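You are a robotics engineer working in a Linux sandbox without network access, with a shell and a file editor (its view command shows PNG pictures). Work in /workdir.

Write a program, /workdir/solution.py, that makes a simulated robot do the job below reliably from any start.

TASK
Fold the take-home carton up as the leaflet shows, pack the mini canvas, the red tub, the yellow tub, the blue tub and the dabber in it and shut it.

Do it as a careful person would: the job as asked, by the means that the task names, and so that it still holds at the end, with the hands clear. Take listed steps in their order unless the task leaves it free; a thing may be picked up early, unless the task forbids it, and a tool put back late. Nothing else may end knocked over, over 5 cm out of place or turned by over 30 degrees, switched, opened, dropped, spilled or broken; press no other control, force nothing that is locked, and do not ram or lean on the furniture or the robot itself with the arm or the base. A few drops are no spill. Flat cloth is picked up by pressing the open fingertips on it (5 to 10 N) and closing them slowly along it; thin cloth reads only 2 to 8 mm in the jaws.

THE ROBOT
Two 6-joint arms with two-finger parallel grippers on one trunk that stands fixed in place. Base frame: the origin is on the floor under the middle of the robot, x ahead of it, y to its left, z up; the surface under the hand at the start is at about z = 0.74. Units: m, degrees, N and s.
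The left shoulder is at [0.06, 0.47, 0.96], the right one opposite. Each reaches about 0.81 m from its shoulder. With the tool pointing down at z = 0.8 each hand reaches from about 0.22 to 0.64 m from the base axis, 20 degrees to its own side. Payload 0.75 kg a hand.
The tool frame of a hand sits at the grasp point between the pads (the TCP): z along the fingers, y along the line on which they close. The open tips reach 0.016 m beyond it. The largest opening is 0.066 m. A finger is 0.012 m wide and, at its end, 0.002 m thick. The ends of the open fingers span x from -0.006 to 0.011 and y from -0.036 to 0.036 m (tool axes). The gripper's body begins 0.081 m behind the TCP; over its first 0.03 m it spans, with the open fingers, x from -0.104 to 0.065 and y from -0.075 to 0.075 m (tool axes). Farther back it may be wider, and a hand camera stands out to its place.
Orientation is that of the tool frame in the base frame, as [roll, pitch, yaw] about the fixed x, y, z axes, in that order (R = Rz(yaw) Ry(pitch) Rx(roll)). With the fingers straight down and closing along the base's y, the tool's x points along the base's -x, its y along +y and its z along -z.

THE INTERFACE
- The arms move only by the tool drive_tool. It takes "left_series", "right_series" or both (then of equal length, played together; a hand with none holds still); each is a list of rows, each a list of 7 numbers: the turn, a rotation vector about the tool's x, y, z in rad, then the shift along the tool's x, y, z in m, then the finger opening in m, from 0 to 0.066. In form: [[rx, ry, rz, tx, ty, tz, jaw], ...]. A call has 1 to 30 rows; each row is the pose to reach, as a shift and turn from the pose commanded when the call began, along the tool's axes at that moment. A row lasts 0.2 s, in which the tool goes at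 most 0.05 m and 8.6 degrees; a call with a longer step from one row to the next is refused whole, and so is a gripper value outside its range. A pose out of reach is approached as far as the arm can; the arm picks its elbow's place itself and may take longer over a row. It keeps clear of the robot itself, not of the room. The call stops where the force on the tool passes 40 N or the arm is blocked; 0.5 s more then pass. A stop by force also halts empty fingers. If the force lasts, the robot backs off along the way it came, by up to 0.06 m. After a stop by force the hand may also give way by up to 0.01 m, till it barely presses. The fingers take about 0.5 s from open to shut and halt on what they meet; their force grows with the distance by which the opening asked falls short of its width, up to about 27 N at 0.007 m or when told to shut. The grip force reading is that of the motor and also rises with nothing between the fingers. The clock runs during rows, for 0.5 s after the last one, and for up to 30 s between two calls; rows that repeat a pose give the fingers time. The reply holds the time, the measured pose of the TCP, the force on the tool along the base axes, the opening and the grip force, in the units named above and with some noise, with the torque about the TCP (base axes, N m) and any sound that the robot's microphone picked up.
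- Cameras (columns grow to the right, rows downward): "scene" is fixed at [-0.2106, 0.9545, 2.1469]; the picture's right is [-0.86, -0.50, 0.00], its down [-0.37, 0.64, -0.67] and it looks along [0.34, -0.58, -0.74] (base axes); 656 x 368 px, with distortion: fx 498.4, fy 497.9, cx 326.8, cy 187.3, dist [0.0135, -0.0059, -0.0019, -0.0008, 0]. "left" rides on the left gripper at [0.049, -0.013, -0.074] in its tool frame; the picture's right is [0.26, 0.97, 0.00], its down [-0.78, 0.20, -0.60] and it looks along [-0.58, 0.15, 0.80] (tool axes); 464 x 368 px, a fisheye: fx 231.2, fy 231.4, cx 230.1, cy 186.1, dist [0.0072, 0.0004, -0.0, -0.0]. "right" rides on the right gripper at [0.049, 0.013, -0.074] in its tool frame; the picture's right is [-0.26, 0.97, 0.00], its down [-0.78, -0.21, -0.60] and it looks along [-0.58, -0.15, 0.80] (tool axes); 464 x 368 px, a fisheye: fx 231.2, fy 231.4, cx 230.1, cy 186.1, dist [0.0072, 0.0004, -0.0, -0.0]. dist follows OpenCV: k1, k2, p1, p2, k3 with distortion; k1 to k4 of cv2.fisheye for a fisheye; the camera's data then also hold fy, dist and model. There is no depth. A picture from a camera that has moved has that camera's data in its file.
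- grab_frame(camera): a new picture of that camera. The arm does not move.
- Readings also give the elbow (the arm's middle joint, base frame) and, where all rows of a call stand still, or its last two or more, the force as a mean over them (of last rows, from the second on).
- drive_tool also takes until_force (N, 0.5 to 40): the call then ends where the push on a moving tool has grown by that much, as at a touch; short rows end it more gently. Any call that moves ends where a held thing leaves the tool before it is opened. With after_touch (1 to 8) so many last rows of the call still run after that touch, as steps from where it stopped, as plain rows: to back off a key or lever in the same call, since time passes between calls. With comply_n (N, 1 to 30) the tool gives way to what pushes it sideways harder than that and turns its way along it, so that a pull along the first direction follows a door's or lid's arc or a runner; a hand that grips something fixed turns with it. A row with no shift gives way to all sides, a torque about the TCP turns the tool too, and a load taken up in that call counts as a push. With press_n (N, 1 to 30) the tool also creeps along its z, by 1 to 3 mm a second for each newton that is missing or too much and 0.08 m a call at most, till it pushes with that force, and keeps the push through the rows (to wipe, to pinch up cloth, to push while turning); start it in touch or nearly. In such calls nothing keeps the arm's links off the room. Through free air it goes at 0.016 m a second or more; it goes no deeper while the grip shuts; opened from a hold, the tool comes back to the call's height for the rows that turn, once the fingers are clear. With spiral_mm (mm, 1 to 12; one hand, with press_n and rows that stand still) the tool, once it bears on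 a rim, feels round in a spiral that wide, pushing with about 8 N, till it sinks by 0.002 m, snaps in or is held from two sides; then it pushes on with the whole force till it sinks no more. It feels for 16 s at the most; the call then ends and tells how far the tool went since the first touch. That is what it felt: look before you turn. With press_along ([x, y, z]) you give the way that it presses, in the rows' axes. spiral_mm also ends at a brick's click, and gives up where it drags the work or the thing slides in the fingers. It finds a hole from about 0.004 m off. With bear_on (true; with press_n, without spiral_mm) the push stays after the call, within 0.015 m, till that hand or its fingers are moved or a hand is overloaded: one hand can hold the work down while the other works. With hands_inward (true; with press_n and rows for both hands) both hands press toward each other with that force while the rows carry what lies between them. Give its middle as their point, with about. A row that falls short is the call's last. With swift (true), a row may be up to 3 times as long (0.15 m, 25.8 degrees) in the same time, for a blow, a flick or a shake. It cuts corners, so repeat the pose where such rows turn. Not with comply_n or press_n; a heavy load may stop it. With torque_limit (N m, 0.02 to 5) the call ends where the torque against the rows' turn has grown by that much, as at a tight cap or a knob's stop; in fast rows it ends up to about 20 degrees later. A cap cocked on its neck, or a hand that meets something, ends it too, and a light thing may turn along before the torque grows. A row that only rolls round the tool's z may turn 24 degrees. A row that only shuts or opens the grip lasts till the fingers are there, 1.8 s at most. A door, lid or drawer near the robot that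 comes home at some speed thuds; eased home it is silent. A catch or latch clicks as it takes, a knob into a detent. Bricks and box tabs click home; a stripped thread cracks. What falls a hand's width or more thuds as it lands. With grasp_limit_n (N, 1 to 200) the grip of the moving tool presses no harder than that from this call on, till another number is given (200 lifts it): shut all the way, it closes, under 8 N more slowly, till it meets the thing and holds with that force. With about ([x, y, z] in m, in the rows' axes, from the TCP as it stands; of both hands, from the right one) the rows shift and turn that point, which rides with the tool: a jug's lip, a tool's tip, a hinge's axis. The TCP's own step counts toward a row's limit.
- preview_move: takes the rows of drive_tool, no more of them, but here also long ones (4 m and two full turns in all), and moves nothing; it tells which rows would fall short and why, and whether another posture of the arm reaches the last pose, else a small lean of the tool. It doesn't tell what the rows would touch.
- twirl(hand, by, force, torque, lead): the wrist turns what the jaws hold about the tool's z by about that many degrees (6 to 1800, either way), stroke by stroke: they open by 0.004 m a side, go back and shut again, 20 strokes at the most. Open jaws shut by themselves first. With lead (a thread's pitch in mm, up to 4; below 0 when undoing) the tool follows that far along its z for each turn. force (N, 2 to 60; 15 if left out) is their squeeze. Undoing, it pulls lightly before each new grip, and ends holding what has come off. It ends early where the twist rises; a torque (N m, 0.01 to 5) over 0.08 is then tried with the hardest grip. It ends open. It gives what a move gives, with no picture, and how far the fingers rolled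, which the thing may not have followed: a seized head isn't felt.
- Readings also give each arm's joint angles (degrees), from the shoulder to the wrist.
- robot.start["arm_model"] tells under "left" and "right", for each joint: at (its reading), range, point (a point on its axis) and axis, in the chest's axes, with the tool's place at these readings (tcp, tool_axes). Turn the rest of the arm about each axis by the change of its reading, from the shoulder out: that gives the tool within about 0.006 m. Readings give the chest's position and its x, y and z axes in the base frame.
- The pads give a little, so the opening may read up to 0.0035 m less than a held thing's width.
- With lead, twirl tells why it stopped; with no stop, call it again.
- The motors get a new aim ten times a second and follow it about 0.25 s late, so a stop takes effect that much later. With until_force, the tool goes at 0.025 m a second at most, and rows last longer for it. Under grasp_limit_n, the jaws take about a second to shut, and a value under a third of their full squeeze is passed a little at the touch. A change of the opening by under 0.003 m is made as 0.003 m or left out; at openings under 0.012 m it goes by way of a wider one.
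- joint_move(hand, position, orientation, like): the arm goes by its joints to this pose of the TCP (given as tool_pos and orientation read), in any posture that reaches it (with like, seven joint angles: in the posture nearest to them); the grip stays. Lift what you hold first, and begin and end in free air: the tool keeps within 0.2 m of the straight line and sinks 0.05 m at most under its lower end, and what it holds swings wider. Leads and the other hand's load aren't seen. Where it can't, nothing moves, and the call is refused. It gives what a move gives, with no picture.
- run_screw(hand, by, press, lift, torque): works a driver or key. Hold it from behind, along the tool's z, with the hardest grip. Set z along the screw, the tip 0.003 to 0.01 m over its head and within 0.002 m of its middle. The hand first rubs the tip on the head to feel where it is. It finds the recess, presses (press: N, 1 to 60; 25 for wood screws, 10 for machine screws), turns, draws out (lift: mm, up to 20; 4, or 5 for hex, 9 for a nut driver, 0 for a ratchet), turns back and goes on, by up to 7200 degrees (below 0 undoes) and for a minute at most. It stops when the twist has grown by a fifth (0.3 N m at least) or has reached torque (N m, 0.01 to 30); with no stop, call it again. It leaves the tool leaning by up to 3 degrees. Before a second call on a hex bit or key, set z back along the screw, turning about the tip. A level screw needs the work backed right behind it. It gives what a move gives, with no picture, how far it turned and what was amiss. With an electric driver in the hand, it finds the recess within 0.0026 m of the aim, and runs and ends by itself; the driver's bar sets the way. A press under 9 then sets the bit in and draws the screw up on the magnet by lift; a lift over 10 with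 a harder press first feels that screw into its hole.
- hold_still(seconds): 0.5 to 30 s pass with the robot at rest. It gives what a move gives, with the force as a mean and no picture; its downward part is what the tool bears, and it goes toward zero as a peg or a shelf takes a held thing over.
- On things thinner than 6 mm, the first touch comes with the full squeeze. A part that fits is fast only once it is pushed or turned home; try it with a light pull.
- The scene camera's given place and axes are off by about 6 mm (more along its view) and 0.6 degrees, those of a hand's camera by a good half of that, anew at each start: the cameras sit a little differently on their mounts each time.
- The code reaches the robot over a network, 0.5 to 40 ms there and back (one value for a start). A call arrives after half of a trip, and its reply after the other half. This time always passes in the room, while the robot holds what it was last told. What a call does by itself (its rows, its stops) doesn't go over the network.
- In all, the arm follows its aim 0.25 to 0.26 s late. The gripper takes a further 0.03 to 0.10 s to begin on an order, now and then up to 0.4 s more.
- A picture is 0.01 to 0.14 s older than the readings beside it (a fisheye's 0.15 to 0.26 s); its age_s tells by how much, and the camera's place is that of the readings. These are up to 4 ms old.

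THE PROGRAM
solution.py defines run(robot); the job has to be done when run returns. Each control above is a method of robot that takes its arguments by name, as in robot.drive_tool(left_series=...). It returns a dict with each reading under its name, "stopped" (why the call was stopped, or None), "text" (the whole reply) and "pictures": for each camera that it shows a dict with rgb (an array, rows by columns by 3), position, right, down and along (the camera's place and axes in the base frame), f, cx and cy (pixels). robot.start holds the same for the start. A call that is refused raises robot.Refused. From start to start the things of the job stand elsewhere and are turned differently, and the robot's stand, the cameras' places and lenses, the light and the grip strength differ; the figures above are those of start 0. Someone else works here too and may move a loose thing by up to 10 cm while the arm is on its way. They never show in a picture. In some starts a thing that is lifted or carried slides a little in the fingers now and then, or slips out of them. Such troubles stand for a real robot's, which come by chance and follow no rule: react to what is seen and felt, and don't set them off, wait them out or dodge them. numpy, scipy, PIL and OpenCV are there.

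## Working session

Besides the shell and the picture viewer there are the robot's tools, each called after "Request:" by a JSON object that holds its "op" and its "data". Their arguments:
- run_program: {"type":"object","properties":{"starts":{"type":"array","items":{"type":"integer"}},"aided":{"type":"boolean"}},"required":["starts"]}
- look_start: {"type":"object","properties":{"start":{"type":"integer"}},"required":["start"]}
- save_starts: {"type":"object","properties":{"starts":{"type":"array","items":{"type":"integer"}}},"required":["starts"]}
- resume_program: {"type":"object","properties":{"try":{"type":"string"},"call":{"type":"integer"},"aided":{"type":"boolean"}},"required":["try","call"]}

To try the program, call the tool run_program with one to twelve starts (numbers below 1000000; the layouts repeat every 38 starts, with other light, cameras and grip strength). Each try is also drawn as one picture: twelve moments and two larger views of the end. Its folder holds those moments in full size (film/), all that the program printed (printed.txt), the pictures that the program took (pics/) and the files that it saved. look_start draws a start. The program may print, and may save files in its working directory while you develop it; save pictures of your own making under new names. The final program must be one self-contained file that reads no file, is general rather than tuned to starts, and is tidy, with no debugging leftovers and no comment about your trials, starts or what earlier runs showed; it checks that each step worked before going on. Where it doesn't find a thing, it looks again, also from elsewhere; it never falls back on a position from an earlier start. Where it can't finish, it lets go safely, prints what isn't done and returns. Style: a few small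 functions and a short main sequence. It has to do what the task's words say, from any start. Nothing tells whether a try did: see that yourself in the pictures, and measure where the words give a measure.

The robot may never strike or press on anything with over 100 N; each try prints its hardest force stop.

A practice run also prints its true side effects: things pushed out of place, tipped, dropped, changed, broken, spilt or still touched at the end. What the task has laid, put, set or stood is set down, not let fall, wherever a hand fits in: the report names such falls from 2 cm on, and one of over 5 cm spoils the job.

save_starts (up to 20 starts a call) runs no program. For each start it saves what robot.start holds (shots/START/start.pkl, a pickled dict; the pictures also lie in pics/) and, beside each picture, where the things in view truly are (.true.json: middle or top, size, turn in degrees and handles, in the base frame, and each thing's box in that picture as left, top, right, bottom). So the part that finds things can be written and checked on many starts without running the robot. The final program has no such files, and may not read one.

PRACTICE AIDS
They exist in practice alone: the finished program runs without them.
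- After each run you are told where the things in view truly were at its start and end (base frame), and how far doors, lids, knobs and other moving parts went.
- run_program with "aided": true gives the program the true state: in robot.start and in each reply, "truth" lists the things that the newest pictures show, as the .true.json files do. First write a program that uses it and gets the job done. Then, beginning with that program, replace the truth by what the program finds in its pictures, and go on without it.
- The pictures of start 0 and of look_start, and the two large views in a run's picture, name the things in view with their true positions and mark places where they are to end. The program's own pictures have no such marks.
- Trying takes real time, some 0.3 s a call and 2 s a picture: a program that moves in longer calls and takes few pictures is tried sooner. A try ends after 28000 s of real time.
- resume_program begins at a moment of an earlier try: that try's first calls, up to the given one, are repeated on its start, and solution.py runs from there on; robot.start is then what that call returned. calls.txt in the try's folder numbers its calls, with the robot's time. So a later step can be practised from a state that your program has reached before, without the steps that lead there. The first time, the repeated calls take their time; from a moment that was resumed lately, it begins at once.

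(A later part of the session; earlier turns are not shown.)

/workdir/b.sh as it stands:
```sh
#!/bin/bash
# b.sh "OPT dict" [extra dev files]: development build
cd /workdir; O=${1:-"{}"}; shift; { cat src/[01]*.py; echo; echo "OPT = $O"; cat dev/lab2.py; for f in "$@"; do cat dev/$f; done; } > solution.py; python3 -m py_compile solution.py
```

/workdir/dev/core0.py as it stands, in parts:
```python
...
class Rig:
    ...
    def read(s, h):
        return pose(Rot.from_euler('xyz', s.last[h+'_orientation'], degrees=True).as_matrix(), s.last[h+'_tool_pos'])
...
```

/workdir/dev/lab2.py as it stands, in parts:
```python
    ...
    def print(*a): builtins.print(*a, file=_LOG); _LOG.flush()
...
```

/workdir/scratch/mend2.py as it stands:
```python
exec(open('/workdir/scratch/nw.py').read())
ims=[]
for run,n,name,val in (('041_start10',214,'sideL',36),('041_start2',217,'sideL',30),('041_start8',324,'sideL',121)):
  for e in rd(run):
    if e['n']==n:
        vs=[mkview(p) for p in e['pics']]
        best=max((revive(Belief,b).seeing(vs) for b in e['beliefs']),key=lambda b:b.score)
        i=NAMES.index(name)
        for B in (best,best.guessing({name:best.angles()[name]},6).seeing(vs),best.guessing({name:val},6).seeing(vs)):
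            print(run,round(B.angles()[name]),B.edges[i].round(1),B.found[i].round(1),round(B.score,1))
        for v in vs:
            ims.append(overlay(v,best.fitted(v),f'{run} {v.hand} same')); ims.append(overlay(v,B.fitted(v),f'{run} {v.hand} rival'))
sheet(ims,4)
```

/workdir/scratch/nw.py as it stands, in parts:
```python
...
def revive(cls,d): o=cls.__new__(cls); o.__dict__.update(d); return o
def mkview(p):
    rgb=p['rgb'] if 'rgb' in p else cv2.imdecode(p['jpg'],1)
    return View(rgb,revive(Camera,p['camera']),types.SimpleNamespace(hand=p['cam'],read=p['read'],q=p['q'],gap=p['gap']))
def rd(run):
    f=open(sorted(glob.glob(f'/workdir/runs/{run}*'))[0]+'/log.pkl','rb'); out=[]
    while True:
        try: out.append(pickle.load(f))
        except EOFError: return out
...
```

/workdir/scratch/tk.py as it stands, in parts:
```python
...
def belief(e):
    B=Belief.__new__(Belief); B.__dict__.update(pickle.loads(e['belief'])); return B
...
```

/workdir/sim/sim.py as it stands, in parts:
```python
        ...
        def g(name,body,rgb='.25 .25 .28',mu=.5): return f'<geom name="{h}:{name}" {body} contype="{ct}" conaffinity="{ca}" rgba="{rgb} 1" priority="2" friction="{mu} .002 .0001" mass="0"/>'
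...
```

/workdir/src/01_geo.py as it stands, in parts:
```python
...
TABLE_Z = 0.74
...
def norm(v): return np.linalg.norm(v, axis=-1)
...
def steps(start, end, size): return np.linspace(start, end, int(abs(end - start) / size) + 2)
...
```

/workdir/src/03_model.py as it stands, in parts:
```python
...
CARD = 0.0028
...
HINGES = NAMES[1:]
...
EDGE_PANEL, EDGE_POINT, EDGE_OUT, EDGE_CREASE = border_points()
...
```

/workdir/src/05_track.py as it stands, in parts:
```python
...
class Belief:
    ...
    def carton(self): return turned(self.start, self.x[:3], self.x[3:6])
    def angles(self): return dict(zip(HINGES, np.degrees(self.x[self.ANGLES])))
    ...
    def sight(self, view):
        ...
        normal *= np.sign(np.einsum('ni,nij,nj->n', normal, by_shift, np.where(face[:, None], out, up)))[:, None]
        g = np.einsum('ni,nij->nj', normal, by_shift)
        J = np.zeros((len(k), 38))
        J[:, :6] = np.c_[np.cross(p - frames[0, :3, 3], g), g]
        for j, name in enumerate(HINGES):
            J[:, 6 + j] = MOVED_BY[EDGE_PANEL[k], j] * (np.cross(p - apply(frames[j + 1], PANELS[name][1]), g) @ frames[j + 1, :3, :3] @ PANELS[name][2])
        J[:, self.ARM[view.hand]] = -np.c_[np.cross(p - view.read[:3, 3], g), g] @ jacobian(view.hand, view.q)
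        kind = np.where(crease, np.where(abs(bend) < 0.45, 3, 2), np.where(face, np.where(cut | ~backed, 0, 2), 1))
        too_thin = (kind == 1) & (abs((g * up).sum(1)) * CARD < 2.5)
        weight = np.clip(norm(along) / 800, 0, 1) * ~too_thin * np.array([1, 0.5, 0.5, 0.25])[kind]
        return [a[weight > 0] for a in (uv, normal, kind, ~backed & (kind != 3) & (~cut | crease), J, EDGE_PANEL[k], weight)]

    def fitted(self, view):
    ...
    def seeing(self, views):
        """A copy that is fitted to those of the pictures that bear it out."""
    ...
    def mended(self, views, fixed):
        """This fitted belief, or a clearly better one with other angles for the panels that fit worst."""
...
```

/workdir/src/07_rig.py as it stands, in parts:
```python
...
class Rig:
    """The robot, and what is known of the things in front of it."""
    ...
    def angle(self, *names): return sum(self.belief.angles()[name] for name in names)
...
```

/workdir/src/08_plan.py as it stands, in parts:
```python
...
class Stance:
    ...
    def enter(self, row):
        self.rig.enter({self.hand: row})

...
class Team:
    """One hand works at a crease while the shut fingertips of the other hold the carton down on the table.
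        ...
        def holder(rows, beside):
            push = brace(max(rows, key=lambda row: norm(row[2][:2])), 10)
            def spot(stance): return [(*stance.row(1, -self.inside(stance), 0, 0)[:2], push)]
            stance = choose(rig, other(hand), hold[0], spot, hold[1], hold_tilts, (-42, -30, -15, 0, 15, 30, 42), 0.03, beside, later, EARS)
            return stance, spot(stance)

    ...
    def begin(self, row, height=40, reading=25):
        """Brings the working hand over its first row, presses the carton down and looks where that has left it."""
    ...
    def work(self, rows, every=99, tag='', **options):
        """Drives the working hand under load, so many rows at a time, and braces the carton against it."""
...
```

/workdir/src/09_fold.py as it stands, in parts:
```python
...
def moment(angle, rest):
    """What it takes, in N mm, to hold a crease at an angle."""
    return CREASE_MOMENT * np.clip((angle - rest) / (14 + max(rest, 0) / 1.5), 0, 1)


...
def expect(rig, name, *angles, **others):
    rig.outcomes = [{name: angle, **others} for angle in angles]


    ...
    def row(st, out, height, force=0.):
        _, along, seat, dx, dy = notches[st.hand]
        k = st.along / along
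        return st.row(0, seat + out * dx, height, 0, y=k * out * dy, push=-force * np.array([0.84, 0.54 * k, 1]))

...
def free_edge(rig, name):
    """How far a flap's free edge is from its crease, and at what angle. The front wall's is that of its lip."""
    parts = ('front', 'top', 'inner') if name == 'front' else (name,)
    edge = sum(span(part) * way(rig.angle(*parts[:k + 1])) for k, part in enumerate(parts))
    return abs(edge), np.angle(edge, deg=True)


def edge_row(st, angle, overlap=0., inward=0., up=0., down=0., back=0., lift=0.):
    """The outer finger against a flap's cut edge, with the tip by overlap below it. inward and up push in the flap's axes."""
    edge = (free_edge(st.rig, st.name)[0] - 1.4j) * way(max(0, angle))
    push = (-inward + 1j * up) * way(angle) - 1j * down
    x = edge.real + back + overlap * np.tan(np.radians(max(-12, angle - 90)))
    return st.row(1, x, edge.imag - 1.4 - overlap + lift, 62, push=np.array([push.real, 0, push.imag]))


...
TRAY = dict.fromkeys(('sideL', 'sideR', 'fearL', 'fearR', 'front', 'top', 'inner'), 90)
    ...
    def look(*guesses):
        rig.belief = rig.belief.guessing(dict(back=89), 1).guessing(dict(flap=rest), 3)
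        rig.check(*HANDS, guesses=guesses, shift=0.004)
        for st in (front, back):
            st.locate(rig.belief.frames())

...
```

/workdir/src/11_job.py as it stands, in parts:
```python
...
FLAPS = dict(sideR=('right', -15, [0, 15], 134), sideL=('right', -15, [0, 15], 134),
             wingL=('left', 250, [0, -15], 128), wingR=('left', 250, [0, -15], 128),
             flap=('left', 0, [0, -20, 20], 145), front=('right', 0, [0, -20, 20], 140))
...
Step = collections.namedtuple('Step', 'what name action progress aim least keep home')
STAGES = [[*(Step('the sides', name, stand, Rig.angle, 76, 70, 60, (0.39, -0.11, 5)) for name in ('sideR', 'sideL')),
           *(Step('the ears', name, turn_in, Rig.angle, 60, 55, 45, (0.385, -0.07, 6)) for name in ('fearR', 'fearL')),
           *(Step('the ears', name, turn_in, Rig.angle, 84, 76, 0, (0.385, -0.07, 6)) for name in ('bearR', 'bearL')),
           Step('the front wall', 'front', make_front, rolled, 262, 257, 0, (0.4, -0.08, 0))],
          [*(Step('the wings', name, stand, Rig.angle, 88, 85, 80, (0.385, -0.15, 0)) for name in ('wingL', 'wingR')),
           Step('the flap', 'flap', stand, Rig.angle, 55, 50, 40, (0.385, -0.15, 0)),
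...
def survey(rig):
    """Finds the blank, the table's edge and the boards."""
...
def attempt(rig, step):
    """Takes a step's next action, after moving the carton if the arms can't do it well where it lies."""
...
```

View /workdir/scratch/a.png

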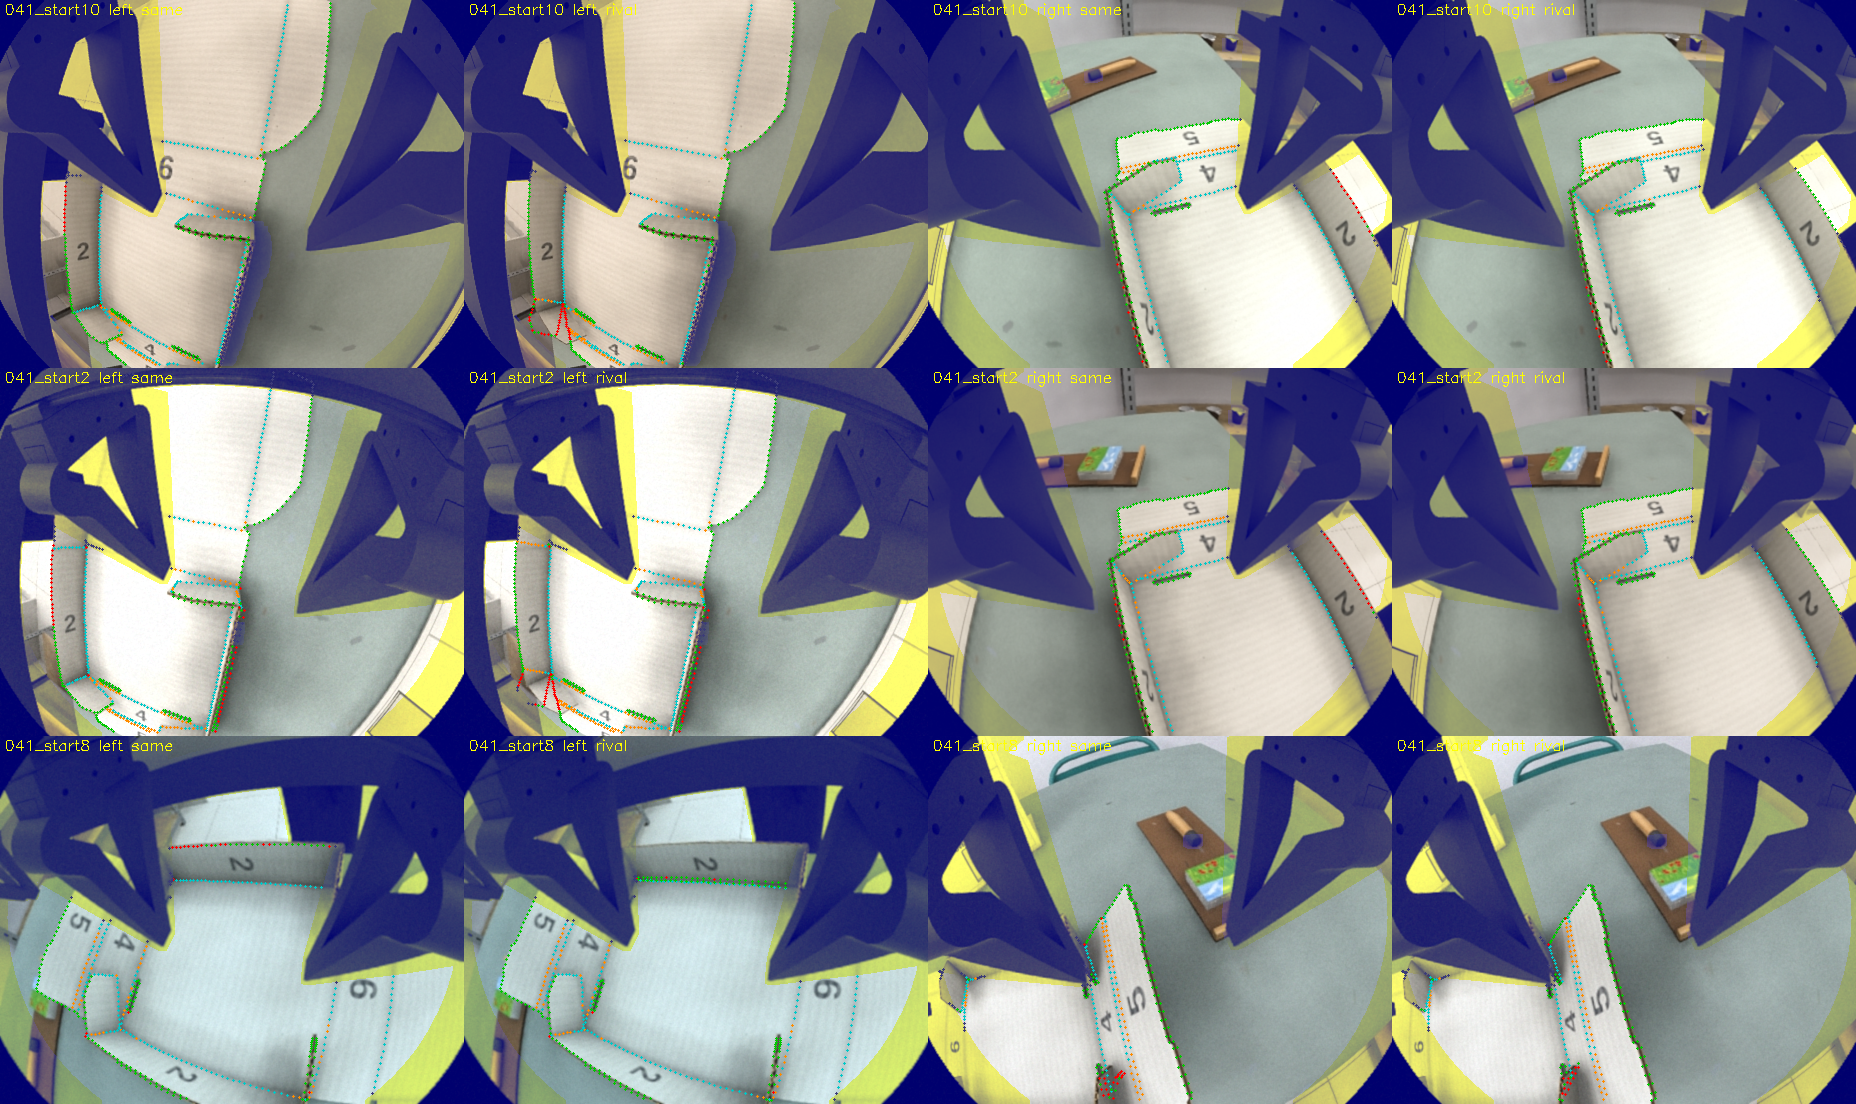

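```bash
cd /workdir && cat src/04_view.py; sed -n 50,92p src/03_model.py; cat src/02_kin.py
```

```text
# ---------------------------------------------------------------- The hand cameras

class Camera:
    """A hand camera: its fisheye lens, and its mount on the tool as fitted to the fingers in its picture."""

    def __init__(self, picture, tool, gap):
        self.f = np.array([picture['f'], picture.get('fy', picture['f'])])
        self.centre = np.array([picture['cx'], picture['cy']])
        self.bend = [*np.asarray(picture.get('dist', []), float)[3::-1], 1]
        axes = Rotation.from_matrix(np.column_stack([picture['right'], picture['down'], picture['along']])).as_matrix()
        self.mount = self.fit_mount(picture['rgb'].max(2), inv(tool) @ pose(axes, picture['position']), gap)
        self.tint = np.zeros(3)

    def project(self, points, eye):
        p = apply(inv(eye), points)
        off_axis = np.hypot(p[..., 0], p[..., 1]) + 1e-12
        angle = np.arctan2(off_axis, p[..., 2])
        return p[..., :2] * (angle * np.polyval(self.bend, angle * angle) / off_axis)[..., None] * self.f + self.centre

    @staticmethod
    def finger_edges(gap):
        """Points on the fingers' outlines, with the direction of each."""
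        lines = [((-1.18, .03, 16), (-.346, .092, -1), np.linspace(2, 50, 20), 1), ((-1.18, .03, 16), (1, 0, 0), np.linspace(1.95, 7.8, 6), -1),
                 ((8.57, 2.2, 16), (.209, .406, -1), np.linspace(2, 35, 20), -1)]
        both = [((np.add(start, np.multiply(along, d)) / 1000 + Y * gap / 2) * [1, k, 1], np.multiply(along, [1, k, 1]) * k * sense)
                for k in (-1, 1) for start, along, spread, sense in lines for d in spread]
        return map(np.array, zip(*both))

    def fit_mount(self, grey, given, gap):
        points, along = self.finger_edges(gap)
        x, prior = np.zeros(6), np.diag(np.repeat([0.005, 0.0035], 3) ** -2)
        def seen(x, shift=0.): return self.project(points + shift, turned(given, x[:3], x[3:]))
        for reach in (25, 15, 8, 4, 3, 2):
            uv = seen(x)
            normal = (seen(x, along * 1e-4) - uv)[:, ::-1] * [-1, 1]
            normal /= norm(normal)[:, None]
            d = np.arange(-reach - 1, reach + 1.01, 0.5)
            lines = (uv[:, None] + normal[:, None] * d[:, None]).astype(np.float32)
            smooth = cv2.GaussianBlur(np.minimum(grey, 255 if reach < 5 else 110).astype(np.float32), (0, 0), 0.7)
            profile, d = cv2.remap(smooth, lines[..., 0], lines[..., 1], cv2.INTER_LINEAR), d[1:-1]
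            rise = np.clip(profile[:, 2:] - profile[:, :-2], 0, None)
            from_dark = rise * (profile[:, 1:-1] < 170)
            peak = (from_dark * np.exp(-0.5 * (d / reach) ** 2)).argmax(1)
            mass = (rise * (abs(np.arange(len(d)) - peak[:, None]) <= 3)) ** 2
            found = uv + normal * (mass @ d / (mass.sum(1) + 1e-9))[:, None]
            for _ in range(6):
                miss, *nudged = [((seen(x + 1e-5 * e) - found) * normal).sum(1) for e in np.eye(7, 6, -1)]
                J = (nudged - miss).T / 1e-5
                weight = (from_dark.max(1) > 5) / (max(0.5, reach / 4) ** 2 + miss ** 2)
                x = x - np.linalg.solve(J.T @ (J * weight[:, None]) + prior, J.T @ (weight * miss) + prior @ x)
        return turned(given, x[:3], x[3:])


class View:
    """A hand camera's picture with the arm's readings; blind marks the fingers and whatever is too dark to judge."""

    def __init__(self, rgb, camera, arm):
        self.rgb, self.camera, self.hand, self.read, self.q = rgb, camera, arm.hand, arm.read, arm.q
        self.eye = arm.read @ camera.mount
        self.fingers = np.zeros(rgb.shape[:2], np.uint8)
        cv2.circle(self.fingers, tuple(map(int, camera.centre)), 550, 1, 640)
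        for k in (-1, 1):
            finger = camera.project((FINGER + Y * arm.gap / 2) * [1, k, 1], camera.mount)
            cv2.fillConvexPoly(self.fingers, cv2.convexHull(finger.astype(np.int32)), 1)
        light = np.percentile(rgb[self.fingers == 0][:, 0], 85)
        dark = cv2.morphologyEx((rgb.max(2) < 0.33 * light).astype(np.uint8), cv2.MORPH_OPEN, np.ones((6, 6)))
        self.blind = cv2.dilate(dark | self.fingers, np.ones((7, 7))).astype(np.float32)
        self.log = np.log(rgb.astype(np.float32) + 8)
        self.shade, self.warmth = np.log(rgb[..., 0] + np.float32(0.25 * light)), self.log[..., 0] - self.log[..., 1]

    def edge_profiles(self, uv, normal, kind, outline, reach):
        """Shifts along each edge's normal, how strongly the picture shows the edge at each, and which edges are hidden."""
        fine = 2 if reach < 8 else 1
        d, two = np.arange(-reach - 2, reach + 2.1, 1 / fine), 2 * fine

        def sample(image, aside, border=0):
            lines = (uv[:, None] + normal[:, None] * d[:, None] + aside * normal[:, None, ::-1] * [1, -1]).astype(np.float32)
            return cv2.remap(image, lines[..., 0], lines[..., 1], cv2.INTER_LINEAR, borderValue=border)

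        def across(image, blur):
            image = cv2.GaussianBlur(image, (0, 0), blur + reach / 25)
            profile = sum(sample(image, aside) for aside in (-2, 0, 2)) / 3
            return profile, profile[:, fine:-3 * fine] - profile[:, 3 * fine:-fine]

        shade, drop = across(self.shade, 0.6)
        groove = np.minimum(shade[:, :-2 * two], shade[:, 2 * two:]) - shade[:, two:-two]
        strength = np.choose(kind[:, None], [drop, -drop, 1.5 * abs(drop), 3 * groove])
        strength = np.maximum(strength, outline[:, None] * np.maximum(0.4 * abs(drop), 2 * (across(self.warmth, 1.2)[1] - 0.012)))
        hidden = sample(self.blind, 0, 1)[:, two:-two] > 0
        return d[two:-two], np.where(hidden, 0, strength), hidden[:, hidden.shape[1] // 2]


    """Outward normals and distances of the lines that bound an outline."""
    planes = ConvexHull(outline).equations
    return planes[:, :2], -planes[:, 2]


def beyond(bounds, points):
    """How far points lie outside a hull, seen from above; below 0 inside it."""
    return (points[..., :2] @ bounds[0].T - bounds[1]).max(-1)


MOVED_BY = np.array([[hinge in lineage(name) for hinge in HINGES] for name in NAMES])
HULLS = [hull(PANELS[name][3]) for name in NAMES]


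def border_points():
    """Points along the panels' borders: panel, place, outward normal, and the panel that is creased on there (or -1)."""
    found = []
    for i, name in enumerate(NAMES):
        for outline in [PANELS[name][3]] + SLOTS * (name == 'base'):
            for a, b in zip(outline, np.roll(outline, -1, 0)):
                out, count = unit([(b - a)[1], -(b - a)[0]]), round(norm(b - a) / 0.005)
                for p in a + np.outer(np.arange(count) + 0.5, b - a) / max(count, 1):
                    joined = [j for j, bounds in enumerate(HULLS) if j != i and beyond(bounds, p + 0.0005 * out) < 0]
                    if not joined or joined[0] > i:
                        found += [(i, (*p, z), (*out, 0), joined[0] if joined else -1) for z in (0, CARD)]
    return [np.array(column) for column in zip(*found)]


EDGE_PANEL, EDGE_POINT, EDGE_OUT, EDGE_CREASE = border_points()


def panel_hits(frames, eye, points):
    """For each panel, where the line of sight to each point meets it (1 is at the point), or inf."""
    hits = np.full((len(NAMES), len(points)), np.inf)
    for i, bounds in enumerate(HULLS):
        start = apply(inv(frames[i]), eye)
        ray = apply(inv(frames[i]), points) - start
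        for z in (0.0003, CARD - 0.0003):
            t = (z - start[2]) / np.where(abs(ray[:, 2]) < 1e-9, 1e-9, ray[:, 2])
            hits[i] = np.minimum(hits[i], np.where((beyond(bounds, start + ray * t[:, None]) < -0.0003) & (t > 0), t, np.inf))
    return hits


# ---------------------------------------------------------------- The arms' build

SHOULDER = {'left': np.array([0.06, 0.47, 0.96]), 'right': np.array([0.06, -0.47, 0.96])}
UPPER, KINK, FORE, HAND = np.hypot(0.3, 0.06), np.degrees(np.arctan(0.2)), 0.3, 0.1997
TOOL = np.array([[0, 0, 1], [0, 1, 0], [-1, 0, 0.]])
SENSE = {'left': np.array([-1, 1, 1, -1, 1, -1]), 'right': np.ones(6)}
JOINT_RANGE = np.array([[-174, -103, 22, -174, -104, -174], [174, 69, 177, 174, 125, 174]])
OPEN = 0.066
TIP = np.array([0.0037, 0, 0.016])
FINGER = np.array([(-1.2, 0, 16), (8.6, 0, 16), (8.6, 2.2, 16), (21, 18, -28), (28, 27, -50), (19, 28, -52), (16, 26, -76),
                   (19, 8, -89), (-27, 0, -60)]) / 1000
BULK = np.array([(0, y, -92, 23) for y in (-56, -28, 0, 28, 56)]
                + [(-76, 0, -120, 33), (-35, 0, -120, 33), (42, -10, -88, 24), (42, 10, -88, 24), (0, 0, -160, 36), (0, 0, -200, 40)]) / 1000


def chain(hand, q):
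    """The tool's pose at these joint angles, and each joint's point and axis."""
    waist, shoulder = rot(Z, q[0]), SHOULDER[hand]
    elbow = shoulder + waist @ rot(Y, q[1] + KINK) @ Z * UPPER
    fore = waist @ rot(Y, q[1] + q[2] - 90)
    wrist, rolled = elbow + fore[:, 0] * FORE, fore @ rot(X, q[3])
    last = rolled @ rot(Y, q[4]) @ rot(X, q[5])
    return (pose(last @ TOOL, wrist + last[:, 0] * HAND), np.array([shoulder, shoulder, elbow, wrist, wrist, wrist]),
            np.array([Z, waist[:, 1], waist[:, 1], fore[:, 0], rolled[:, 1], last[:, 0]]))


def to_wrist(hand, T):
    return T[:3, 3] - HAND * T[:3, 2] - SHOULDER[hand]


def solve(hand, T):
    """The joint angles that bring the tool to a pose, or as near as the stretched arm gets."""
    d = to_wrist(hand, T)
    waist = np.degrees(np.arctan2(d[1], d[0]))
    bend = np.degrees(np.arccos(np.clip((d @ d - UPPER ** 2 - FORE ** 2) / (2 * UPPER * FORE), -1, 0.987)))
    lean = np.degrees(np.arctan2(np.hypot(d[0], d[1]), d[2])) - np.angle(UPPER + FORE * way(bend), deg=True)
    M = (rot(Z, waist) @ rot(Y, lean + bend - 90)).T @ T[:3, :3] @ TOOL.T
    wrist = np.degrees([np.arctan2(M[1, 0], -M[2, 0]), np.arccos(np.clip(M[0, 0], -1, 1)), np.arctan2(M[0, 1], M[0, 2])])
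    return np.array([waist, lean - KINK, bend + KINK, *wrist])


def jacobian(hand, q):
    """The tool's turn and shift for each joint's turn, and for a plain shift."""
    T, points, axes = chain(hand, q)
    return np.block([[axes.T, np.zeros((3, 3))], [np.cross(axes, T[:3, 3] - points).T, np.eye(3)]])


def fingertips(T, gap):
    return apply(T, [TIP - Y * gap / 2, TIP + Y * gap / 2])


def balls(hand, T):
    """Centres and radii of spheres that cover a gripper's body and its forearm."""
    elbow, wrist = chain(hand, solve(hand, T))[1][2:4]
    return np.vstack([apply(T, BULK[:, :3]), np.linspace(elbow, wrist, 6)[:-1]]), np.r_[BULK[:, 3], [0.04] * 5]


def comfort(hand, poses):
    """How many degrees the arm has left to its nearest limit on its way through these poses."""
    q = np.unwrap([solve(hand, T) for T in poses], period=360, axis=0).T
    beyond = np.clip(norm([to_wrist(hand, T) for T in poses]) - 0.604, 0, None)
    return np.min([70 - q[1], (q[2] - 25) / 2 - 300 * beyond, (176 - q[2]) / 2, q[4] - 12, 126 - q[4], *(175 - abs(q[[3, 5]])) / 2])
```

```bash
cd /workdir && ls -t scratch/*.py scratch/*.sh | head -40; ls dev sim; cat src/01_geo.py | head -70; cat src/10_pack.py | head -40
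```

```text
scratch/mend2.py
scratch/tilt.py
scratch/rl.py
scratch/sf.py
scratch/09_jam.py
scratch/roll2.sh
scratch/roll.sh
scratch/hold.py
scratch/st.py
scratch/pr2.py
scratch/pr.py
scratch/bg1.sh
scratch/z.py
scratch/looks.py
scratch/heal.py
scratch/conv.py
scratch/nw.py
scratch/reg.py
scratch/p4.py
scratch/p3.py
scratch/tk.py
scratch/tb.py
scratch/fm2.py
scratch/fm.py
scratch/p2.py
scratch/lv.py
scratch/rd.py
scratch/p1.py
scratch/why.py
scratch/lay.py
scratch/zoom.py
scratch/top.py
scratch/w.py
scratch/armfit2.py
scratch/t.py
scratch/lib.py
scratch/armfit.py
scratch/edge.py
scratch/fing2.py
scratch/fing.py
dev:
act1.py
act10.py
act11.py
act2.py
act3.py
act4.py
act5.py
act6.py
act7.py
act8.py
act9.py
cam0.py
core0.py
e1.py
e2.py
e3.py
e4.py
e5.py
e6.py
e7.py
e8.py
e9.py
eye1.py
f1.py
f2.py
f3.py
f4.py
f5.py
f6.py
f7.py
f8.py
g1.py
g2.py
g3.py
g4.py
g5.py
g6.py
geo1.py
h1.py
h2.py
i0.py
i1.py
i2.py
i3.py
j1.py
k1.py
k2.py
kin0.py
lab0.py
lab1.py
lab2.py
m1.py
model0.py
p1.py
p2.py
p3.py
p4.py
probe.py
rig1.py
rig2.py
t_look.py
t_score.py
t_seat.py
t_shut.py
t_start.py
track0.py
track1.py
view0.py
which.py

sim:
batch.py
feas.py
go.py
go_old.py
sim.py
states.py
"""Folds the take-home carton, packs the art things in it and shuts it.

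The hand cameras keep track of the carton's place, its crease angles and the arms' own errors. Each fold is made by one
hand while the other holds the carton down, and is looked at afterwards and repeated if need be. Folded card springs
back, so every flap is taken well past the angle at which it is to stay.

Poses are 4 x 4 matrices in metres; angles are in degrees; places on the carton are in millimetres.
"""
import collections
import itertools
import re
import time

import cv2
import numpy as np
from scipy.spatial import ConvexHull
from scipy.spatial.transform import Rotation

HANDS = ('left', 'right')
X, Y, Z = np.eye(3)
OUTWARD = {'left': Y, 'right': -Y}
STILL = np.zeros(3)
TABLE_Z = 0.74


class Upset(Exception):
    """A move did not go as planned."""


class GaveUp(Exception):
    """The job can't be finished."""


# ---------------------------------------------------------------- Geometry

def sind(angle): return np.sin(np.radians(angle))
def cosd(angle): return np.cos(np.radians(angle))
def way(angle): return np.exp(1j * np.radians(angle))
def norm(v): return np.linalg.norm(v, axis=-1)
def unit(v): return np.asarray(v, float) / (np.linalg.norm(v) + 1e-12)
def rot(axis, angle): return cv2.Rodrigues(unit(axis) * np.radians(angle))[0]
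def inv(T): return pose(T[:3, :3].T, -T[:3, :3].T @ T[:3, 3])
def apply(T, points): return np.asarray(points) @ T[:3, :3].T + T[:3, 3]
def yaw_of(T): return np.degrees(np.arctan2(T[1, 0], T[0, 0]))
def on_table(x, y, yaw): return pose(rot(Z, yaw), [x, y, TABLE_Z])
def shifted(T, shift): return pose(T[:3, :3], T[:3, 3] + shift)
def raised(T, mm): return shifted(T, Z * mm / 1000)
def turn_between(A, B): return Rotation.from_matrix(B[:3, :3] @ A[:3, :3].T).as_rotvec()
def turned(T, turn, shift): return pose(cv2.Rodrigues(turn)[0] @ T[:3, :3], T[:3, 3] + shift)
def between(A, B, t): return turned(A, turn_between(A, B) * t, (B - A)[:3, 3] * t)
def steps(start, end, size): return np.linspace(start, end, int(abs(end - start) / size) + 2)
def other(hand): return HANDS[hand == 'left']


def pose(R, place):
    T = np.eye(4)
    T[:3, :3], T[:3, 3] = R, place
    return T


def downward(closing):
    """The tool's axes with the fingers straight down, closing along a level direction."""
    return np.column_stack([np.cross(Z, closing), closing, -Z])


# ---------------------------------------------------------------- Packing

# Each thing's place in the carton (x, y, turn), and its width between the jaws, which close along its y.
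PLACES = {'mini canvas': (-30, -38, 0, 50), 'red tub': (-10, 13, 90, 36), 'yellow tub': (-42, 53, 90, 36),
          'blue tub': (22, 53, 90, 36), 'dabber': (48, -25, 90, 17)}
STATIONS = [(0.32, 0.40, 0.98), (0.28, 0.2, 1.02), (0.42, 0.32, 0.97), (0.36, 0.12, 1.04)]
CONVINCING = 0.28
Load = collections.namedtuple('Load', 'name lean taken_at')


def views_from(rig, station):
    x, y, z = station
    rig.travel({hand: pose(downward(Y), [x, 0, z] + y * OUTWARD[hand]) for hand in HANDS})
    return rig.views(HANDS)


def in_carton(rig, T):
    return abs(apply(inv(rig.belief.carton()), T[:3, 3])[:2]).max() < 0.078


def sighted(rig, name, view, near, reach, size):
    """How well a thing shows near a place, and its pose on whatever it lies on."""
    view.eye = rig.belief.eye(view)
    score, T = find([view], SHAPES[name], near, reach, [0] if 'tub' in name else range(0, 360, 6), size)
    on_board = rig.off_boards(np.array([[*T[:2, 3], 0]])) < 5
    T[2, 3] = TABLE_Z + (CARD if in_carton(rig, T) else 0.006 * on_board)
    print(f' sighted {name} {score:.2f}', T[:3, 3].round(4), round(yaw_of(T)), rig.really(name, view)) #dev
    return score, T


def search(rig, name):
    """Looks for all missing things, from one station after another and more and more widely, till this one is found."""
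    yield GOOD
    for station in STATIONS * 2:
        views = views_from(rig, station)
        rig.adopt(views, [rig.belief])
        areas = [(view, [0.48, 0, 0.746] + side * OUTWARD[view.hand]) for view in views for side in (0.41, 0.1)[:1 + (station[1] < 0.35)]]
        for thing in [thing for thing in PLACES if thing not in rig.things]:
            score, T = max((sighted(rig, thing, view, near, 0.26, 0.0025) for view, near in areas), key=lambda found: found[0])
            if score > CONVINCING:
```

```bash
cd /workdir && cat > scratch/ev.py <<'E'
# ev.py run step [patchfile]: refit logged looks
exec(open('/workdir/scratch/nw.py').read())
import collections
errs=collections.defaultdict(list); shares=[]; bad=[]; mend=[]
for d in sorted(glob.glob(f'/workdir/runs/{sys.argv[1]}_start*')):
    run=d.split('/')[-1]; L=[e for e in rd(run) if e['tag']=='look' and e['truth'].get('carton',{}).get('tilt',0)<3]
    for e in L[int(sys.argv[3]) if len(sys.argv)>3 else 0::int(sys.argv[2])]:
        vs=[mkview(p) for p in e['pics']]
        best=max((revive(Belief,b).seeing(vs) for b in e['beliefs']),key=lambda b:b.score)
        shares.append(best.share)
        if best.share<.5: continue
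        for n in HINGES:
            if n in e['truth']:
                x=best.angles()[n]-e['truth'][n]['now']; errs[n].append(x)
        if len(vs)==2 and len(e['beliefs'])>1:
            m=best.mended(vs,TRAY if best.angles()['inner']>70 else {})
            for n in HINGES:
                if abs(m.angles()[n]-best.angles()[n])>8: mend.append((run[9:],e['n'],n,round(best.angles()[n]),round(m.angles()[n]),e['truth'].get(n,{}).get('now')))
print('n',len(shares),'share',np.percentile(shares,[5,25,50]).round(3))
print(' '.join(f"{n}:{np.median(np.abs(v)):.1f}/{np.mean(np.abs(v)>6):.2f}" for n,v in errs.items()))
print(mend)
E
(time python3 scratch/ev.py 041 4) > scratch/ev0.txt 2>&1 &
sleep 1; python3 - <<'E'
p='/workdir/src/05_track.py'; s=open(p).read()
s=s.replace("""        too_thin = (kind == 1) & (abs((g * up).sum(1)) * CARD < 2.5)
        weight = np.clip(norm(along) / 800, 0, 1) * ~too_thin * np.array([1, 0.5, 0.5, 0.25])[kind]
        return [a[weight > 0] for a in (uv, normal, kind, ~backed & (kind != 3) & (~cut | crease), J, EDGE_PANEL[k], weight)]
""","""        thin = abs((g * up).sum(1)) * CARD < 2.5
        outline = ~backed & (kind != 3) & (~cut | crease | thin & (p[:, 2] > TABLE_Z + 0.015))
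        weight = np.clip(norm(along) / 800, 0, 1) * ~(thin & (kind == 1)) * np.array([1, 0.5, 0.5, 0.25])[kind]
        return [a[weight > 0] for a in (uv, normal, kind, outline, J, EDGE_PANEL[k], weight)]
""")
open(p,'w').write(s)
E
(time python3 scratch/ev.py 041 4) > scratch/ev1.txt 2>&1; wait; cat scratch/ev0.txt scratch/ev1.txt; python3 scratch/mend2.py
```

```text
n 356 share [0.6   0.798 0.855]
front:0.8/0.03 top:1.3/0.12 inner:2.9/0.21 flap:0.8/0.00 sideL:0.7/0.02 fearL:0.9/0.05 bearL:0.7/0.01 back:0.7/0.00 sideR:0.5/0.00 fearR:0.5/0.05 bearR:0.4/0.05 lid:0.7/0.00 wingL:1.0/0.06 wingR:0.4/0.00
[('14', 288, 'sideL', 78, 39, None), ('8', 113, 'fearR', -12, 0, -0.1), ('8', 233, 'sideL', 78, 35, None), ('8', 324, 'sideL', 78, 121, 75.0)]

real	4m34.099s
user	4m28.988s
sys	0m0.489s
n 356 share [0.624 0.807 0.864]
front:0.8/0.03 top:1.4/0.12 inner:2.8/0.22 flap:0.8/0.00 sideL:0.7/0.02 fearL:0.9/0.05 bearL:0.7/0.01 back:0.7/0.00 sideR:0.5/0.00 fearR:0.5/0.05 bearR:0.4/0.05 lid:0.7/0.00 wingL:0.9/0.07 wingR:0.4/0.00
[('2', 745, 'wingL', 157, 104, 99.8), ('7', 450, 'sideL', 80, 69, 72.3), ('8', 113, 'fearR', -12, 0, -0.1), ('8', 324, 'fearL', 66, 77, None)]

real	4m27.344s
user	4m21.208s
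sys	0m0.342s
041_start10 77 49.6 49.6 364.5
041_start10 77 49.6 49.6 368.1
041_start10 36 49.4 47.0 335.6
041_start2 77 58.4 56.6 367.3
041_start2 77 58.4 56.6 372.9
041_start2 30 60.1 53.7 337.9
041_start8 73 24.8 23.9 268.5
041_start8 73 23.8 22.9 270.5
041_start8 122 27.0 26.0 272.4
```

```bash
cd /workdir && cat > dev/el.py <<'E'

VAR = [(0, 7, 0, .55), (0, 7, 1, .55), (0, 3.5, 1, .55), (3.5, 7, 0, .75), (3.5, 7, 1, .75), (3.5, 3.5, 1, .75)]
BR = [.55]
def brace(row, force): return -force * Z - BR[0] * row[2] * [1, 1, 0]
def edge_lab(rig, name):
    hand, along, beside, inside = FLAPS[name]
    length = free_edge(rig, name)[0]; push = np.clip(370 / length, 5.5, 8.5)
    def rise(st, *angles): return [edge_row(st, angle, 0, push, moment(angle, 0) / length) for angle in angles]
    team = Team(rig, hand, name, lambda st: rise(st, 0, 22, 45), [along], (name, along + np.array(beside), inside), tilts=(-7,), leans=(-16, -8, 0, 8, 16), cost=0.5)
    yield team.score
    st = team.worker
    team.begin(edge_row(st, 0, back=5, lift=5), reading=29)
    print(' holder', round(team.force, 1), team.holder.rig.arm[team.holder.hand].force.round())
    p0 = push
    for _ in range(3):
        if not TODO: break
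        k = TODO.pop(0); more, down, slow, BR[0] = VAR[k]; push = p0 + more
        st.enter(edge_row(st, 0, back=7, lift=6))
        st.look(shift=0.004)
        st.enter(edge_row(st, 0, back=5, lift=4))
        expect(rig, name, 2, 10)
        print('VAR', name, k)
        team.work([edge_row(st, 0, down=d, back=back) for d, back in ((down / 2, 4), (down, 3))], tag='down')
        team.work([edge_row(st, 0, 0, share * push, 0, down, back) for share, back in ((0, -1), (0.7, 0), (1, 0), (1, 0))], tag='edge')
        if slow:
            team.work([edge_row(st, 0, 0, push, 0, d) for d in steps(down, 0, 1.2)[1:]], tag='ease')
            team.work(rise(st, .3, .6, 1, 1.4, 1.9, 2.5, 3.3, 4.5, 6, 8, 11, 14, 17, 17), tag='up')
        else:
            team.work([edge_row(st, 0, 0, push, 0, 3.5)] + rise(st, 1, 4, 9, 17, 17), tag='up')
        team.work([edge_row(st, 10, 0, 0.7 * push), edge_row(st, 10, back=4), edge_row(st, 10, back=14)])
def main(g):
    global TODO
    survey(g); rng = np.random.default_rng(int(abs(g.belief.carton()[0, 3]) * 1e5))
    for name, home in (('sideR', (0.39, -0.11, 5)), ('wingL', (0.385, -0.15, 0)), ('sideL', (0.39, -0.11, 5))):
        TODO = list(rng.permutation(6)); step = Step(name, name, edge_lab, Rig.angle, 1, 1, 1, home); STAGES[0].append(step)
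        for _ in range(4):
            if TODO and g.angle(name) < 5:
                try: attempt(g, step)
                except GaveUp as why: print('GAVEUP', why); break
E
./b.sh "dict(log=1,until=330)" el.py; cat sim/go.py | head -40
```

```text
"""python3 sim/go.py file.py ['kw=..'] : runs main() of dev/file in the local model"""
import sys,glob,time as _t; sys.path.insert(0,'/workdir/sim')
from sim import *
from states import *
PARTS=('geo1','cam0','model0','kin0','track0','rig2')
def load(files,**kw):
    ns={}; fold=kw.pop('fold',None); opts=kw.pop('opts',{}); resume=kw.pop('resume',None)
    s=Sim(**kw)
    if fold: s.setfold(fold); s.wait(.1)
    s.start=s.reply(None); s.start['pictures']={h:s.picture(h) for h in HANDS}; ns['SIM']=s; ns['OPT']=opts
    for fn in [*sorted(glob.glob('/workdir/src/[01]*.py')),*('/workdir/dev/'+f.replace('.py','')+'.py' for f in ['lab2',*files] if f!='-')]:
        exec(compile(open(fn).read(),fn,'exec'),ns)
    if resume:
        st,d=pickle.load(open(f'/workdir/scratch/marks/{resume}.pkl','rb')); s.restore(st); ns['RESUME']=(int(resume.lstrip('abcdefghijklmnopqrstuvwxyz_')),d)
    class T:
        sleep=staticmethod(s.wait)
    ns['time']=T
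    return s,ns
if __name__=='__main__':
    kw=eval('dict(%s)'%(sys.argv[2] if len(sys.argv)>2 else '')); cols=kw.pop('cols',4); t=_t.time()
    s,ns=load(sys.argv[1].split(','),**kw); ns['run'](s)
    if s.frames: s.sheet(cols)
    print('wall',round(_t.time()-t,1),'peak',round(s.peak))
```

```bash
cd /workdir; ls; cat dev/el.py; wc -l src/*.py; cat b.sh
```

```text
__pycache__
b.sh
dev
f.sh
g.sh
old
pics
r.sh
runs
scratch
seg.sh
shots
sim
solution.py
src
start0

VAR = [(0, 7, 0, .55), (0, 7, 1, .55), (0, 3.5, 1, .55), (3.5, 7, 0, .75), (3.5, 7, 1, .75), (3.5, 3.5, 1, .75)]
BR = [.55]
def brace(row, force): return -force * Z - BR[0] * row[2] * [1, 1, 0]
def edge_lab(rig, name):
    hand, along, beside, inside = FLAPS[name]
    length = free_edge(rig, name)[0]; push = np.clip(370 / length, 5.5, 8.5)
    def rise(st, *angles): return [edge_row(st, angle, 0, push, moment(angle, 0) / length) for angle in angles]
    team = Team(rig, hand, name, lambda st: rise(st, 0, 22, 45), [along], (name, along + np.array(beside), inside), tilts=(-7,), leans=(-16, -8, 0, 8, 16), cost=0.5)
    yield team.score
    st = team.worker
    team.begin(edge_row(st, 0, back=5, lift=5), reading=29)
    print(' holder', round(team.force, 1), team.holder.rig.arm[team.holder.hand].force.round())
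    p0 = push
    for _ in range(3):
        if not TODO: break
        k = TODO.pop(0); more, down, slow, BR[0] = VAR[k]; push = p0 + more
        st.enter(edge_row(st, 0, back=7, lift=6))
        st.look(shift=0.004)
        st.enter(edge_row(st, 0, back=5, lift=4))
        expect(rig, name, 2, 10)
        print('VAR', name, k)
        team.work([edge_row(st, 0, down=d, back=back) for d, back in ((down / 2, 4), (down, 3))], tag='down')
        team.work([edge_row(st, 0, 0, share * push, 0, down, back) for share, back in ((0, -1), (0.7, 0), (1, 0), (1, 0))], tag='edge')
        if slow:
            team.work([edge_row(st, 0, 0, push, 0, d) for d in steps(down, 0, 1.2)[1:]], tag='ease')
            team.work(rise(st, .3, .6, 1, 1.4, 1.9, 2.5, 3.3, 4.5, 6, 8, 11, 14, 17, 17), tag='up')
        else:
            team.work([edge_row(st, 0, 0, push, 0, 3.5)] + rise(st, 1, 4, 9, 17, 17), tag='up')
        team.work([edge_row(st, 10, 0, 0.7 * push), edge_row(st, 10, back=4), edge_row(st, 10, back=14)])
def main(g):
    global TODO
    survey(g); rng = np.random.default_rng(int(abs(g.belief.carton()[0, 3]) * 1e5))
    for name, home in (('sideR', (0.39, -0.11, 5)), ('wingL', (0.385, -0.15, 0)), ('sideL', (0.39, -0.11, 5))):
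        TODO = list(rng.permutation(6)); step = Step(name, name, edge_lab, Rig.angle, 1, 1, 1, home); STAGES[0].append(step)
        for _ in range(4):
            if TODO and g.angle(name) < 5:
                try: attempt(g, step)
                except GaveUp as why: print('GAVEUP', why); break
   65 src/01_geo.py
   64 src/02_kin.py
   92 src/03_model.py
   92 src/04_view.py
  136 src/05_track.py
   92 src/06_find.py
  256 src/07_rig.py
  168 src/08_plan.py
  455 src/09_fold.py
  139 src/10_pack.py
  209 src/11_job.py
 1768 total
#!/bin/bash
# b.sh "OPT dict" [extra dev files]: development build
cd /workdir; O=${1:-"{}"}; shift; { cat src/[01]*.py; echo; echo "OPT = $O"; cat dev/lab2.py; for f in "$@"; do cat dev/$f; done; } > solution.py; python3 -m py_compile solution.py
```

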